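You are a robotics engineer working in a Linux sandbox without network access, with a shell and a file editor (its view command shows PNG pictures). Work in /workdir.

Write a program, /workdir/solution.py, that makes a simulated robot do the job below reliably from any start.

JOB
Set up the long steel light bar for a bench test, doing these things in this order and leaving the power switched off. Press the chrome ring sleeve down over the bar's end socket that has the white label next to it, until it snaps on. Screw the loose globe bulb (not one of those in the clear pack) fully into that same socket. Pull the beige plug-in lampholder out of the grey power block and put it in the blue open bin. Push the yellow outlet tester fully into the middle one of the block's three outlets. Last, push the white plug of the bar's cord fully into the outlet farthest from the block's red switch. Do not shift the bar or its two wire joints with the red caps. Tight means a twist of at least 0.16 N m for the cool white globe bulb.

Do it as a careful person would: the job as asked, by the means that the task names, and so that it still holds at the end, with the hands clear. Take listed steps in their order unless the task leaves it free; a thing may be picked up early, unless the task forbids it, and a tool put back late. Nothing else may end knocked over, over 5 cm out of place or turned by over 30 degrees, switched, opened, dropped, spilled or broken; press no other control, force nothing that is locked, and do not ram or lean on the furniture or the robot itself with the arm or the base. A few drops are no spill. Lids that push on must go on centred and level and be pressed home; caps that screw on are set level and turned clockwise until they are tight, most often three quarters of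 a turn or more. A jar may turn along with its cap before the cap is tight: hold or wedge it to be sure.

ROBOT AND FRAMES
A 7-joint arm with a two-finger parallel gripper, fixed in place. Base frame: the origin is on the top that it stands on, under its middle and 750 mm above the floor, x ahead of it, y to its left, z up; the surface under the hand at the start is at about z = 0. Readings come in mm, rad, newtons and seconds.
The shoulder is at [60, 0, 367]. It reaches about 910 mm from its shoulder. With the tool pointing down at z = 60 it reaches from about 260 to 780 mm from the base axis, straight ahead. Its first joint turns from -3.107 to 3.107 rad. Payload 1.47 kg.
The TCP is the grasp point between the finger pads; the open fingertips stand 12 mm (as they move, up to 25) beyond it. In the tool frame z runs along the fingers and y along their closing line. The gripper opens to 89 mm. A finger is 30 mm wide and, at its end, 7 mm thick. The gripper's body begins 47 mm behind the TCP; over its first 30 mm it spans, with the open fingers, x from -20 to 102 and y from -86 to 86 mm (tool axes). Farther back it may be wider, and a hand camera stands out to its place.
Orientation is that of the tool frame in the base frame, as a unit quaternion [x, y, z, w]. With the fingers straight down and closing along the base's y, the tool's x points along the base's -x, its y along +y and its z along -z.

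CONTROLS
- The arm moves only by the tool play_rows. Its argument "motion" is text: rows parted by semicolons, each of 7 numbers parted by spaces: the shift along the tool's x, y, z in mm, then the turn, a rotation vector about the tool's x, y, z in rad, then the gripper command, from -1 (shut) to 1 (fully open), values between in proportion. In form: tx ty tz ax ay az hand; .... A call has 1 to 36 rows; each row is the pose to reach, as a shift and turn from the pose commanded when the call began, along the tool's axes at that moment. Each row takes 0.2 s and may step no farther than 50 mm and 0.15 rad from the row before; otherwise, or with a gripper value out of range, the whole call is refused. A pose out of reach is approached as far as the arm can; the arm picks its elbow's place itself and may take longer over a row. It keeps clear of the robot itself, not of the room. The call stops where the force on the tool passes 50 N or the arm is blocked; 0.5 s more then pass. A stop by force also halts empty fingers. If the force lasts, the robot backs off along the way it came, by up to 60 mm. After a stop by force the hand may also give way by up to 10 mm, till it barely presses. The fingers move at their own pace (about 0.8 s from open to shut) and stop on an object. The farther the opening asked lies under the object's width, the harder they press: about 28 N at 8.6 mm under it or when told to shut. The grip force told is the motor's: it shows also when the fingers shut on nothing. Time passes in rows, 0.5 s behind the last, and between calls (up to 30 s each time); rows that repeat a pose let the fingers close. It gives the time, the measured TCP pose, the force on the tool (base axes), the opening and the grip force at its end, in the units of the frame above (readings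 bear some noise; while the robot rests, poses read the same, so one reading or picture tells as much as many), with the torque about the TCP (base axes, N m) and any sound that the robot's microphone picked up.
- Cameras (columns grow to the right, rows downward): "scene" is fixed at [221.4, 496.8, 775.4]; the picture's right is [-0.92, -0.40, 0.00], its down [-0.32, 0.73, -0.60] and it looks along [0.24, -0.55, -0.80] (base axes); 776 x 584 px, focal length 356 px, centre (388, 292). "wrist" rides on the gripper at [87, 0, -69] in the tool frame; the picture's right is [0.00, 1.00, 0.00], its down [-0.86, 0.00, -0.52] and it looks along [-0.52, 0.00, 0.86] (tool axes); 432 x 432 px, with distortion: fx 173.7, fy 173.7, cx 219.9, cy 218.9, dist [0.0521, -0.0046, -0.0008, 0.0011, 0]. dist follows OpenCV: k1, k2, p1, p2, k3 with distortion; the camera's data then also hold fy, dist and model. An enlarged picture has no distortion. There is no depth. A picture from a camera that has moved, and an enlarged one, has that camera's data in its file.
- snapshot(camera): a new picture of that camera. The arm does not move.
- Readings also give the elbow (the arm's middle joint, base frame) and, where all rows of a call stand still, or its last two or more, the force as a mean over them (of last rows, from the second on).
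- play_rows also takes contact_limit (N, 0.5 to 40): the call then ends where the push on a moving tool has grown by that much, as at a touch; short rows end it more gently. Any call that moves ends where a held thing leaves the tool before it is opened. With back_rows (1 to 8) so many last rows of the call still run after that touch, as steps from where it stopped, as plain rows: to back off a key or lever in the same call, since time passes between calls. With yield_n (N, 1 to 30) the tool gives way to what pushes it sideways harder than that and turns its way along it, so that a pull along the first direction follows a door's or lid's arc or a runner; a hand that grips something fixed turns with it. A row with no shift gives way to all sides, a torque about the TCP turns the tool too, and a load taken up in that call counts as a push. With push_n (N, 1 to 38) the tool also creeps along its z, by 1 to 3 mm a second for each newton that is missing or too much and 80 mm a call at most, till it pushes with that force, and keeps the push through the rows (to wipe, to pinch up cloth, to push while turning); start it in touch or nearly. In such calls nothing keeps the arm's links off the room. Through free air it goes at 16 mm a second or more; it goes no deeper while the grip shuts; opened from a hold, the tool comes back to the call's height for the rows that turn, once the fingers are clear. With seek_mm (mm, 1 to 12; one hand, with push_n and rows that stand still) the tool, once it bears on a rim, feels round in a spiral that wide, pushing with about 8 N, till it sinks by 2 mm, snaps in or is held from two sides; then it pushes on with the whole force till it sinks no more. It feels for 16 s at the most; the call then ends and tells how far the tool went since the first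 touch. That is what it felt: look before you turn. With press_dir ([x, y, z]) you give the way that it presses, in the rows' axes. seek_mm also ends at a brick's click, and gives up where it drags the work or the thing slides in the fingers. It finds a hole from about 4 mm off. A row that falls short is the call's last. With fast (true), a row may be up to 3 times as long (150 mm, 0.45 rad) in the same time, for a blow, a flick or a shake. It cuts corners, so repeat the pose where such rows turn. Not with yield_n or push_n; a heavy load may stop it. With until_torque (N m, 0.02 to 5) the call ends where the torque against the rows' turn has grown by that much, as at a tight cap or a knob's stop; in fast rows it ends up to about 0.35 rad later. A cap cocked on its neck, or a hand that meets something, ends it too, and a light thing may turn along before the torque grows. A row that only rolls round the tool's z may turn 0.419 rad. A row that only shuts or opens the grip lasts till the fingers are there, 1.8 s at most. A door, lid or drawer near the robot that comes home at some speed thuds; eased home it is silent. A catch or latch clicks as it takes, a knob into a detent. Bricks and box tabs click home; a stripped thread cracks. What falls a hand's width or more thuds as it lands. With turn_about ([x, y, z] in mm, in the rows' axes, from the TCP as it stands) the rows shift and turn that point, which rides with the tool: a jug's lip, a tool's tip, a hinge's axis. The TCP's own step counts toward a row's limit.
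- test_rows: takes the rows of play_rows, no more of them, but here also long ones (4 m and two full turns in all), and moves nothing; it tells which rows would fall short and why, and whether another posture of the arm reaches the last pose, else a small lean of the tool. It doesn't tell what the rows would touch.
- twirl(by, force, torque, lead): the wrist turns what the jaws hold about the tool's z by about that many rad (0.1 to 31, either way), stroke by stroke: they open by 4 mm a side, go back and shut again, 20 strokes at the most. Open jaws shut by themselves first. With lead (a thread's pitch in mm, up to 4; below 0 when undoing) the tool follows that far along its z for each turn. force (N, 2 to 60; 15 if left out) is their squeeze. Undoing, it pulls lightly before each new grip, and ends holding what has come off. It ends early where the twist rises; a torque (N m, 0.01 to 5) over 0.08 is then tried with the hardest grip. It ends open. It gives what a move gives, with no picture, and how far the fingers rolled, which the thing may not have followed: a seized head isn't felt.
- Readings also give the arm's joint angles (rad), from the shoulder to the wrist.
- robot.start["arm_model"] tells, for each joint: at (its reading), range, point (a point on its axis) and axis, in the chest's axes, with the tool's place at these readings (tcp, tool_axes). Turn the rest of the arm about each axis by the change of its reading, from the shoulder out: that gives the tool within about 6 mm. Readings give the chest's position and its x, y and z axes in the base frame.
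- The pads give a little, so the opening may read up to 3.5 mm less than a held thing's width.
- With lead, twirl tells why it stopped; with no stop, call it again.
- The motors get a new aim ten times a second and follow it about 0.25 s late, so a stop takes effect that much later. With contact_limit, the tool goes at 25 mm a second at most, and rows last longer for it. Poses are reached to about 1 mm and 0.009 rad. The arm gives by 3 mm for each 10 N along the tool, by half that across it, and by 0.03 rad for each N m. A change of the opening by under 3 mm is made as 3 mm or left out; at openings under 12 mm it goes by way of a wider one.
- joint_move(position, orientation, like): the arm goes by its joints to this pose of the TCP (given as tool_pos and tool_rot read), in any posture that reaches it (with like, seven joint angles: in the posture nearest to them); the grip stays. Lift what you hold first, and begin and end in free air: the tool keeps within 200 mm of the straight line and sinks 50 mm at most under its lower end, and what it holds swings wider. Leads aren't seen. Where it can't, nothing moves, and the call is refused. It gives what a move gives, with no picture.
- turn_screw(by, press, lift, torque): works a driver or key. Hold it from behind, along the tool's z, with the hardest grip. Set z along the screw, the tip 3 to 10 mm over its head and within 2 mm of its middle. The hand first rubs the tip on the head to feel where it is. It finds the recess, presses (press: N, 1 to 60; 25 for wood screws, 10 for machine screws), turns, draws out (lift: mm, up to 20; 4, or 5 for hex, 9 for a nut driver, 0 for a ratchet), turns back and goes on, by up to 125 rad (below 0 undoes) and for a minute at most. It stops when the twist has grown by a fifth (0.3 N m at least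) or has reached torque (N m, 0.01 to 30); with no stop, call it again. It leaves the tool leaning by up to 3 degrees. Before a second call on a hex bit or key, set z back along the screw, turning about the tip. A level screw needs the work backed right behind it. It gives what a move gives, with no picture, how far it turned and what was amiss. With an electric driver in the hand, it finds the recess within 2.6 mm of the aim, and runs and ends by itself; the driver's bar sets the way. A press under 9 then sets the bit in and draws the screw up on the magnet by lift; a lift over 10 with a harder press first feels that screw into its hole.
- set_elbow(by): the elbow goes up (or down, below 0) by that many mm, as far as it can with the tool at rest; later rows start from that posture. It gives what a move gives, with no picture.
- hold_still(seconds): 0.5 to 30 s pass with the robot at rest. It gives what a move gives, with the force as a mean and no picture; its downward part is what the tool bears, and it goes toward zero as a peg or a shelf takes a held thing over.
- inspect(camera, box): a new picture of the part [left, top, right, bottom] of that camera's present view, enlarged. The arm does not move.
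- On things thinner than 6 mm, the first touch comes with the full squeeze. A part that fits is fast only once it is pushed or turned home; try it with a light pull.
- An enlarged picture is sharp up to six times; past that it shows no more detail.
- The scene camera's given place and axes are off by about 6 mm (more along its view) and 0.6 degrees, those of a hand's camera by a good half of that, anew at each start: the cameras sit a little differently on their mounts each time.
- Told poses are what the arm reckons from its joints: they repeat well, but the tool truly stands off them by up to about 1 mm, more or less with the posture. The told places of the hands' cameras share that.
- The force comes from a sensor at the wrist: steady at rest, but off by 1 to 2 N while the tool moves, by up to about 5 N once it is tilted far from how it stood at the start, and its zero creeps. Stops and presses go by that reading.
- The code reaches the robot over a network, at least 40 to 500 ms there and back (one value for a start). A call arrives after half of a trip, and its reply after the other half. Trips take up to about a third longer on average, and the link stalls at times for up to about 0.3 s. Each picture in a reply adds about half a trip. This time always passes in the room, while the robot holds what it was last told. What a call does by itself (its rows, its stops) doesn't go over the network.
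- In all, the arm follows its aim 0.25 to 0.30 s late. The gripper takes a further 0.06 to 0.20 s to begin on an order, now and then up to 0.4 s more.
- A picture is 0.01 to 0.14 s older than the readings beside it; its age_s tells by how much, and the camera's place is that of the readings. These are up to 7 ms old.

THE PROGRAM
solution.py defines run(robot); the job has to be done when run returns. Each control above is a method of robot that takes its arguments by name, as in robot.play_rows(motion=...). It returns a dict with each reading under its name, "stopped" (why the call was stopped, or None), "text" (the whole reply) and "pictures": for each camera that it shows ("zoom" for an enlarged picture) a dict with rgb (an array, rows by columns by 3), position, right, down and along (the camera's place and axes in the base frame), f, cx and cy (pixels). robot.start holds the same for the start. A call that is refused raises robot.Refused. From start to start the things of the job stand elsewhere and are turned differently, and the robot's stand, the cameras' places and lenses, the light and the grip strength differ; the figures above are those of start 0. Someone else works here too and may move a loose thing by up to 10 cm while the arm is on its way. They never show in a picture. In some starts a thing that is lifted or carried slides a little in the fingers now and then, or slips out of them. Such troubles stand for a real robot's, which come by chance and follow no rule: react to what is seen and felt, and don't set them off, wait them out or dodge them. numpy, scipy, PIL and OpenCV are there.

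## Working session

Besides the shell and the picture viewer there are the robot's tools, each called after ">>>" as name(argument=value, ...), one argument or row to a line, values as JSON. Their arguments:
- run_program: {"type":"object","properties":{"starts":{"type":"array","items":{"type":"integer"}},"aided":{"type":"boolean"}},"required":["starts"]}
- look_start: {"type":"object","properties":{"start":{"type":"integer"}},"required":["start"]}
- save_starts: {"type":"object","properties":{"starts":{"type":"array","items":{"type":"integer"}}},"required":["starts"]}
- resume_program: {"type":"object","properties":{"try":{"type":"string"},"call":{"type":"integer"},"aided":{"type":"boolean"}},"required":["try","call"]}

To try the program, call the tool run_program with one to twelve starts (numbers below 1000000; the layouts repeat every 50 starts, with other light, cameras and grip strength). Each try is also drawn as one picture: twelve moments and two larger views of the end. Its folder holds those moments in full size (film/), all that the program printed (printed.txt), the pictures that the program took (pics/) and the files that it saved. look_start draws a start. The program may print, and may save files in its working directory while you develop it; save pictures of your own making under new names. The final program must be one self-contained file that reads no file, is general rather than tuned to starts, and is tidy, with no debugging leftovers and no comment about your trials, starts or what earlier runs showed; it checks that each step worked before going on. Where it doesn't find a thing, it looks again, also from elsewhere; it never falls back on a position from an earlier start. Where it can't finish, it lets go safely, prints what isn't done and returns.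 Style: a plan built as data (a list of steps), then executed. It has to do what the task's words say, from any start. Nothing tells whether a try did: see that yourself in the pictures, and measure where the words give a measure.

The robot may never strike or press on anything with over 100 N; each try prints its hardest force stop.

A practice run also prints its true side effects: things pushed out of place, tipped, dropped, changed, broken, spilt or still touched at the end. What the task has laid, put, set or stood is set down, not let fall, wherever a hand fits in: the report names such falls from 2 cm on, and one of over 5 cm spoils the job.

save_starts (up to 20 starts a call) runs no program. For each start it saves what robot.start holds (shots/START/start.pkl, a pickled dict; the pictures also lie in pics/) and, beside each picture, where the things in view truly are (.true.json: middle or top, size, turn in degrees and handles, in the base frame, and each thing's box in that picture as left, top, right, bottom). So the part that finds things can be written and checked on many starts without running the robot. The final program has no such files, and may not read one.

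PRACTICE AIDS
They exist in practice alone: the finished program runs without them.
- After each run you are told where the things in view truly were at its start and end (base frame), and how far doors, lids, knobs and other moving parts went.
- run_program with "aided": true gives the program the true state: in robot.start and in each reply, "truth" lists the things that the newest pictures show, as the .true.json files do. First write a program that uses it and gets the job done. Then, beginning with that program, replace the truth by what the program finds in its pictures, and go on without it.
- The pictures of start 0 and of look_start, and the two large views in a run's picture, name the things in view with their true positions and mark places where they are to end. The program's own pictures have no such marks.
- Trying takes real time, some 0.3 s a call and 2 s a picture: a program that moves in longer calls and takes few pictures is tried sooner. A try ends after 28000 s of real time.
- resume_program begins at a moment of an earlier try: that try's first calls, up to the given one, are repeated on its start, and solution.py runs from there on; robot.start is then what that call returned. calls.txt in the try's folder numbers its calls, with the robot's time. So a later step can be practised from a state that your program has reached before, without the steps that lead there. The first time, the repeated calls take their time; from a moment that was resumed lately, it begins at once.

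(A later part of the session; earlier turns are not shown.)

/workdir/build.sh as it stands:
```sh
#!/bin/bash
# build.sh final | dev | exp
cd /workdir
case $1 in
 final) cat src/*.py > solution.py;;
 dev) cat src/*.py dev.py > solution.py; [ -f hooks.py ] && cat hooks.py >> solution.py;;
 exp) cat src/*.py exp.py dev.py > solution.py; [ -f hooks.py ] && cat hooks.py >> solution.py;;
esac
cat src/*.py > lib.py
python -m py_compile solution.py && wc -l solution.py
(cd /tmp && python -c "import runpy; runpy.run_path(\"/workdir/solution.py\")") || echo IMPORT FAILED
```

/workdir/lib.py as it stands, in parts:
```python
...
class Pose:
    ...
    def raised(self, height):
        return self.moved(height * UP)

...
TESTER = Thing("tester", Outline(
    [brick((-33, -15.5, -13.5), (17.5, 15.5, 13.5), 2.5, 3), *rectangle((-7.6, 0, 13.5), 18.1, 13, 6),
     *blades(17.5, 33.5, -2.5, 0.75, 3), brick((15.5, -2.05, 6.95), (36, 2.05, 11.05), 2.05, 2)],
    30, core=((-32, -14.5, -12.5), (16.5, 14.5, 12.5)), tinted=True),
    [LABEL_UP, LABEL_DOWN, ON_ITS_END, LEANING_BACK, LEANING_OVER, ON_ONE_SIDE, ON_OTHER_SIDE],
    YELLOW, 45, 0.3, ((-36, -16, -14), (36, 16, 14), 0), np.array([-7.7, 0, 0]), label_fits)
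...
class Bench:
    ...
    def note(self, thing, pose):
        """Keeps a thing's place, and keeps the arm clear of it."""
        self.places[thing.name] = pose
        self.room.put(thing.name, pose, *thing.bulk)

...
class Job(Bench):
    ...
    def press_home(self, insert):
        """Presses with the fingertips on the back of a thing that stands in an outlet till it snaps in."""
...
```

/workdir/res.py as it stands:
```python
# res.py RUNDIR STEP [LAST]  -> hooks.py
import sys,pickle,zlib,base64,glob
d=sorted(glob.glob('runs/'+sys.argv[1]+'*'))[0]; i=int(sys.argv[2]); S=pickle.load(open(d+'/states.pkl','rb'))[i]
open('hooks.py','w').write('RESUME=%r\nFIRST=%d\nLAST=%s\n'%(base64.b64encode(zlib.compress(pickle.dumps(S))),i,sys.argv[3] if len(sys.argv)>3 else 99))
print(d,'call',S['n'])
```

```bash
cd /workdir; cut -c1-150 runs/083_start217/log.txt
```

```text
STEP 8 push the tester into the middle outlet after call 218
#219 play_ _pi2>press_home>grip t479 [277.5 156.9 190.2] F [-0.5 -0.4  0.3] M [0.04, -0.1, -0.02] w 0.0 q [0.48, -0.05, -0.02, 2.52, 0.23, 1.16, 0.32]
#220 joint _pi2>press_home>approach>travel t480 [227.5 155.  190.9] F [-0.5 -0.3  0.6] M [0.04, -0.12, -0.01] w 0.0 q [0.62, -0.42, -0.01, 2.85, 0.19,
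#221 play_ _pi2>press_home>line t483 [229.  155.  130.6] F [0.1 0.  0.2] M [0.0, -0.04, 0.0] w 0.0 q [0.64, -0.19, -0.01, 2.89, 0.26, 0.69, 0.42] 
#222 play_ _pi2>press_home>grip t484 [228.7 154.9 130.4] F [-0.4 -0.3  0.3] M [0.03, -0.09, -0.01] w 0.0 q [0.64, -0.19, -0.01, 2.89, 0.26, 0.69, 0.41
#223 play_ _pi2>press_home>line t485 [228.7 155.2 128.1] F [-0.5 -0.2  0.8] M [0.03, -0.09, -0.01] w 0.0 q [0.64, -0.18, -0.01, 2.89, 0.26, 0.67, 0.41
#224 play_ _pi2>press_home>press>nudge t486 [228.8 155.2 127.9] F [-1.  -0.7  3. ] M [0.02, -0.11, -0.01] w 0.0 q [0.64, -0.18, -0.01, 2.89, 0.26, 0.6
#225 play_ _pi2>press_home>press>nudge t487 [228.7 155.5 127.6] F [-0.7 -1.   5.4] M [0.03, -0.13, -0.01] w 0.0 q [0.64, -0.18, -0.01, 2.89, 0.26, 0.6
#226 play_ _pi2>press_home>press>nudge t488 [229.3 155.3 127.2] F [-2.  -0.6 11.5] M [-0.02, -0.15, 0.0] w 0.0 q [0.64, -0.18, -0.01, 2.9, 0.26, 0.66,
#227 play_ _pi2>press_home>press>nudge t489 [227.6 154.3 124.7] F [-1.3 -1.3  8.8] M [-0.03, -0.13, -0.02] w 0.0 q [0.64, -0.17, -0.0, 2.9, 0.27, 0.65
#228 play_ _pi2>press_home>press>nudge t489 [227.9 154.1 124.6] F [-2.9 -0.5 13.4] M [0.0, -0.11, -0.04] w 0.0 q [0.64, -0.17, -0.0, 2.9, 0.27, 0.65, 
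#229 play_ _pi2>press_home>press>nudge t490 [227.8 154.1 124.6] F [-0.3 -1.5 14.8] M [-0.03, -0.2, -0.01] w 0.0 q [0.64, -0.17, -0.0, 2.91, 0.27, 0.65
#230 play_ _pi2>press_home>press>nudge t491 [227.8 153.9 124.2] F [-0.6 -1.1 20.4] M [-0.03, -0.23, -0.01] w 0.0 q [0.64, -0.18, -0.0, 2.91, 0.27, 0.6
#231 play_ _pi2>press_home>press>nudge t492 [228.  153.8 123.9] F [-1.  -1.2 22.6] M [0.01, -0.22, -0.02] w 0.0 q [0.64, -0.18, -0.0, 2.91, 0.27, 0.64
#232 play_ _pi2>press_home>press>nudge t492 [227.8 153.  123.6] F [-1.6 -0.8 25.1] M [0.02, -0.27, -0.01] w 0.0 q [0.64, -0.18, -0.0, 2.92, 0.27, 0.64
#233 play_ _pi2>press_home>press>nudge t493 [225.  151.9 120.6] F [-1.4  0.3 19.8] M [0.07, -0.21, 0.01] w 0.0 q [0.65, -0.17, -0.0, 2.92, 0.28, 0.62,
#234 play_ _pi2>press_home>press>nudge t494 [224.9 152.1 119.6] F [-2.5  2.3 23.2] M [0.1, -0.2, 0.04] w 0.0 q [0.65, -0.17, -0.0, 2.92, 0.28, 0.61, 0
#235 play_ _pi2>press_home>press>nudge t495 [224.2 152.9 119.1] F [-0.5  0.2 25.7] M [0.03, -0.25, -0.01] w 0.0 q [0.65, -0.17, -0.0, 2.93, 0.28, 0.61
#236 play_ _pi2>press_home>press>nudge t496 [224.1 153.1 119. ] F [-0.4 -1.  31.9] M [0.0, -0.3, 0.01] w 0.0 q [0.65, -0.17, 0.0, 2.93, 0.28, 0.61, 0.
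#237 play_ _pi2>press_home>press>nudge t496 [224.1 153.  119. ] F [-0.3  0.4 33.7] M [0.06, -0.34, 0.0] w 0.0 q [0.65, -0.17, 0.0, 2.93, 0.29, 0.6, 0.
#238 play_ _pi2>press_home>press>nudge t497 [224.1 153.  119. ] F [-1.3  0.2 37.5] M [0.03, -0.32, 0.0] w 0.0 q [0.65, -0.17, 0.0, 2.93, 0.29, 0.6, 0.
#239 play_ _pi2>press_home>press>nudge t498 [224.  153.  118.9] F [-0.6 -0.8 40.1] M [0.0, -0.37, 0.01] w 0.0 q [0.65, -0.18, 0.0, 2.94, 0.29, 0.6, 0.
#240 play_ _pi2>press_home>add_load>nudge t499 [223.7 152.3 119.6] F [0.1 0.9 2.2] M [0.06, -0.08, 0.0] w 0.0 q [0.65, -0.16, -0.0, 2.92, 0.28, 0.63, 
#241 play_ _pi2>press_home>grip t500 [223.7 152.2 119.6] F [0.5 0.8 2.1] M [0.04, -0.08, 0.0] w 0.0 q [0.65, -0.16, -0.0, 2.92, 0.28, 0.63, 0.39] 
#242 play_ _pi2>press_home>line t501 [227.5 154.3 191.7] F [-0.7 -0.3  0. ] M [0.04, -0.12, -0.01] w 0.0 q [0.6, -0.44, 0.01, 2.86, 0.2, 0.95, 0.48] 
PRINT The job is done.
CPU 0.717421181
```

>>> resume_program(
  try="082_start217",
  call=386,
  aided=true,
)

```text
start 217: the program ran to its end; ended at 567 s after 21 calls; force stops 3, the hardest at 65 N; side effects: none; picture: runs/084_start217/film.png
truly, at the start (base frame, mm): fourth lampholder middle [279.0, 603.0, 17.0], turned to 0.0 degrees (shut -2.0, open 2.0); plug-in lampholder middle [240.0, 105.0, 53.0], turned -90.0 degrees; parts bin top [480.0, -33.0, 4.0], turned 180.0 degrees; outlet tester middle [329.0, 309.0, 14.0], turned -107.0 degrees; middle bench outlet middle [240.0, 155.0, 31.0], turned -90.0 degrees; extension cord plug middle [71.0, 720.0, 8.0], turned -91.0 degrees; left bench outlet middle [240.0, 205.0, 31.0], turned -90.0 degrees; parts dish middle [590.0, 195.0, 21.0], turned -90.0 degrees; battery cap middle [325.0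, 223.0, 10.0], turned 99.0 degrees; voltage pen button middle [338.0, 136.0, 20.0], slid to -0.0 (shut 0.0, open 2.0); cool white globe bulb middle [440.0, 450.0, 50.0], turned -90.0 degrees; voltage pen middle [335.0, 150.0, 9.0], turned 99.0 degrees; parts bin middle [480.0, -33.0, 38.0], turned 180.0 degrees; power block switch middle [240.0, 8.0, 44.0], turned to -12.0 degrees (shut -12.0, open 12.0); cardboard bulb tray middle [605.0, -65.0, 14.0], turned -90.0 degrees; cross screwdriver middle [345.0, -75.0, 15.0], turned -84.0 degrees
truly, at the end (base frame, mm): plug-in lampholder middle [468.0, -24.0, 22.0], turned -117.0 degrees; parts bin top [480.0, -33.0, 4.0], turned -180.0 degrees; outlet tester middle [237.0, 155.0, 59.0], turned -90.0 degrees; middle bench outlet middle [240.0, 155.0, 31.0], turned -90.0 degrees; extension cord plug middle [71.0, 720.0, 8.0], turned -90.0 degrees; left bench outlet middle [240.0, 205.0, 31.0], turned -90.0 degrees; reset button middle [230.0, 66.0, 42.0], slid to -0.0 (shut 0.0, open 3.0); test button middle [250.0, 66.0, 42.0], slid to -0.0 (shut 0.0, open 3.0); voltage pen button middle [338.0, 136.0, 20.0], slid to -0.0 (shut 0.0, open 2.0); power block switch middle [240.0, 8.0, 44.0], turned to -12.0 degrees (shut -12.0, open 12.0); voltage pen middle [335.0, 150.0, 9.0], turned 99.0 degrees; battery cap middle [325.0, 223.0, 10.0], turned 99.0 degrees; dimmer knob middle [240.0, -63.0, 47.0], turned to 135.0 degrees (shut -135.0, open 135.0); cross screwdriver middle [345.0, -75.0, 15.0], turned -84.0 degrees; pliers middle [183.0, -99.0, 8.0], turned 88.0 degrees; parts bin middle [480.0, -33.0, 38.0], turned -180.0 degrees
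truly, parts that move: fourth lampholder turns from -2 (shut) to 2 (open) degrees: 0 at the start, 0 to 0 on the way, 0 at the end; voltage pen button slides from 0 (shut) to 2 (open) mm: -0 at the start, -0 to -0 on the way, -0 at the end; power block switch turns from -12 (shut) to 12 (open) degrees: -12 at the start, -12 to -12 on the way, -12 at the end; test button slides from 0 (shut) to 3 (open) mm: -0 at the start, -0 to -0 on the way, -0 at the end; reset button slides from 0 (shut) to 3 (open) mm: -0 at the start, -0 to -0 on the way, -0 at the end; dimmer knob turns from -135 (shut) to 135 (open) degrees: 135 at the start, 135 to 135 on the way, 135 at the end
The job is done.
```

```bash
cd /workdir; cut -c1-100 runs/084_start217/log.txt; python res.py 082_start222 8 8; cat >> hooks.py <<'E'
_pi=_Job.plug_in
def _pi2(self, insert):
    if not hasattr(self,'once'):
        self.once=1
        self.note(TESTER, (self.block @ insert.seat).raised(6)); self.arm.opening=self.arm.width
        return self.press_home(insert)
    return _pi(self, insert)
_Job.plug_in=_pi2
E
./build.sh dev
```

```text
STEP 8 push the tester into the middle outlet after call 218
#219 play_ _pi2>press_home>grip t546 [228.8 155.  190.6] F [-0.4 -0.3  0.1] M [0.03, -0.08, 0.0] w 0
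#220 joint _pi2>press_home>approach>travel t547 [228.8 155.  190.6] F [-0.5 -0.2  0.1] M [0.02, -0.0
#221 play_ _pi2>press_home>line t550 [227.9 154.4 130.8] F [-0.4 -0.4  0.3] M [0.05, -0.08, -0.01] w
#222 play_ _pi2>press_home>grip t551 [228.  154.4 131. ] F [-0.7 -0.4  0.2] M [0.05, -0.13, -0.01] w
#223 play_ _pi2>press_home>line t553 [228.3 154.7 123.9] F [-0.4 -0.2  1.1] M [0.02, -0.09, -0.01] w
#224 play_ _pi2>press_home>press>nudge t554 [228.3 154.8 123.9] F [-1.2 -0.6  4.1] M [0.03, -0.07, -
#225 play_ _pi2>press_home>press>nudge t555 [228.3 154.8 123.8] F [-3.3 -1.8 10.9] M [0.04, -0.04, -
#226 play_ _pi2>press_home>press>nudge t556 [228.2 154.8 123.8] F [-1.  -0.7 11.7] M [0.05, -0.14, -
#227 play_ _pi2>press_home>press>nudge t556 [228.2 154.9 123.7] F [-3.3 -1.5 18.5] M [0.02, -0.16, -
#228 play_ _pi2>press_home>press>nudge t557 [228.  154.9 123.7] F [-1.  -0.3 19.7] M [-0.01, -0.2, -
#229 play_ _pi2>press_home>press>nudge t558 [227.9 154.7 123.6] F [-1.3  1.  21.9] M [0.05, -0.24, -
#230 play_ _pi2>press_home>press>nudge t559 [227.9 154.7 123.5] F [-1.8 -0.2 28. ] M [0.01, -0.29, -
#231 play_ _pi2>press_home>press>nudge t559 [224.3 154.2 119.7] F [-1.8  0.8 20.8] M [0.08, -0.25, 0
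#232 play_ _pi2>press_home>press>nudge t560 [223.9 154.8 119.5] F [-2.7  1.3 25.6] M [0.1, -0.23, -0
#233 play_ _pi2>press_home>press>nudge t561 [223.7 154.8 119.4] F [-0.1  1.7 26.8] M [0.06, -0.29, 0
#234 play_ _pi2>press_home>press>nudge t562 [223.7 155.2 119.3] F [-1.9  0.5 33.8] M [0.04, -0.28, -
#235 play_ _pi2>press_home>press>nudge t562 [223.5 155.2 119.3] F [ 0.9 -1.6 35.9] M [0.0, -0.39, 0.
#236 play_ _pi2>press_home>press>nudge t563 [223.5 155.1 119.2] F [-1.2  1.  39. ] M [0.03, -0.36, -
#237 play_ _pi2>press_home>add_load>nudge t564 [223.2 155.2 119.7] F [-1.8 -0.8  2.3] M [0.02, -0.09
#238 play_ _pi2>press_home>grip t565 [223.9 155.4 119.5] F [-1.2 -0.6  0.9] M [0.04, -0.14, -0.02] w
#239 play_ _pi2>press_home>line t567 [229.2 154.9 191. ] F [-0.2 -0.1  0.2] M [0.02, -0.08, -0.02] w
PRINT The job is done.
CPU 0.38046873999999997
runs/082_start222 call 152
2084 solution.py
```

>>> resume_program(
  try="082_start222",
  call=424,
  aided=true,
)

```text
start 222: the program ran to its end; ended at 1203 s after 195 calls; force stops 0; side effects: none; picture: runs/085_start222/film.png
truly, at the start (base frame, mm): fourth lampholder middle [279.0, 203.0, 17.0], turned to 0.0 degrees (shut -2.0, open 2.0); plug-in lampholder middle [240.0, -295.0, 53.0], turned -90.0 degrees; outlet tester middle [328.0, -91.0, 14.0], turned -107.0 degrees; middle bench outlet middle [240.0, -245.0, 31.0], turned -90.0 degrees; extension cord plug middle [71.0, 320.0, 8.0], turned -91.0 degrees; left bench outlet middle [240.0, -195.0, 31.0], turned -90.0 degrees; packed mirror middle [623.0, 357.0, 280.0], turned -90.0 degrees; desk lamp shade middle [382.0, 556.0, 403.0], turned to -0.0 degrees (shut 0.0, open 30.0); chrome socket sleeve middle [448.0, 277.0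, 11.0], turned -90.0 degrees; mounting crossbar middle [375.0, 209.0, 1.0], turned -111.0 degrees; cool white globe bulb middle [440.0, 50.0, 50.0], turned -90.0 degrees; black lead middle [251.0, 362.0, 34.0]; third lampholder middle [264.0, 347.0, 17.0], turned to 0.0 degrees (shut -2.0, open 2.0); white lead middle [244.0, 366.0, 30.0]; vanity light bar middle [257.0, 419.0, 10.0], turned -84.0 degrees; split cord end middle [188.0, 288.0, 2.0], turned -90.0 degrees
truly, at the end (base frame, mm): plug-in lampholder middle [445.0, -317.0, 33.0], turned -25.0 degrees; outlet tester middle [237.0, -245.0, 59.0], turned -90.0 degrees; middle bench outlet middle [240.0, -245.0, 31.0], turned -90.0 degrees; extension cord plug middle [71.0, 320.0, 8.0], turned -91.0 degrees; left bench outlet middle [240.0, -195.0, 31.0], turned -90.0 degrees; reset button middle [230.0, -334.0, 42.0], slid to -0.0 (shut 0.0, open 3.0); test button middle [250.0, -334.0, 42.0], slid to -0.0 (shut 0.0, open 3.0); voltage pen button middle [338.0, -264.0, 20.0], slid to -0.0 (shut 0.0, open 2.0); voltage pen middle [335.0, -250.0, 9.0], turned 99.0 degrees; power block switch middle [240.0, -392.0, 44.0], turned to -12.0 degrees (shut -12.0, open 12.0); battery cap middle [324.0, -177.0, 10.0], turned 99.0 degrees; dimmer knob middle [240.0, -463.0, 47.0], turned to 135.0 degrees (shut -135.0, open 135.0); parts bin middle [445.0, -324.0, 38.0], turned 5.0 degrees; cross screwdriver middle [345.0, -475.0, 15.0], turned -84.0 degrees; pliers middle [183.0, -499.0, 8.0], turned 88.0 degrees; insulating tape middle [250.0, -572.0, 10.0], turned -90.0 degrees
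truly, parts that move: fourth lampholder turns from -2 (shut) to 2 (open) degrees: 0 at the start, -0.1 to 0 on the way, -0.1 at the end; desk lamp shade turns from 0 (shut) to 30 (open) degrees: -0 at the start, -0 to -0 on the way, -0 at the end; third lampholder turns from -2 (shut) to 2 (open) degrees: 0 at the start, 0 to 0 on the way, -0 at the end; power block switch turns from -12 (shut) to 12 (open) degrees: -12 at the start, -12 to -12 on the way, -12 at the end; dimmer knob turns from -135 (shut) to 135 (open) degrees: 135 at the start, 135 to 135 on the way, 135 at the end; voltage pen button slides from 0 (shut) to 2 (open) mm: -0 at the start, -0 to -0 on the way, -0 at the end; reset button slides from 0 (shut) to 3 (open) mm: -0 at the start, -0 to -0 on the way, -0 at the end; test button slides from 0 (shut) to 3 (open) mm: -0 at the start, -0 to -0 on the way, -0 at the end
While trying to push the tester into the middle outlet: the tester did not snap in.
Looking again: the tester is no longer where it was.
The job is done.
```

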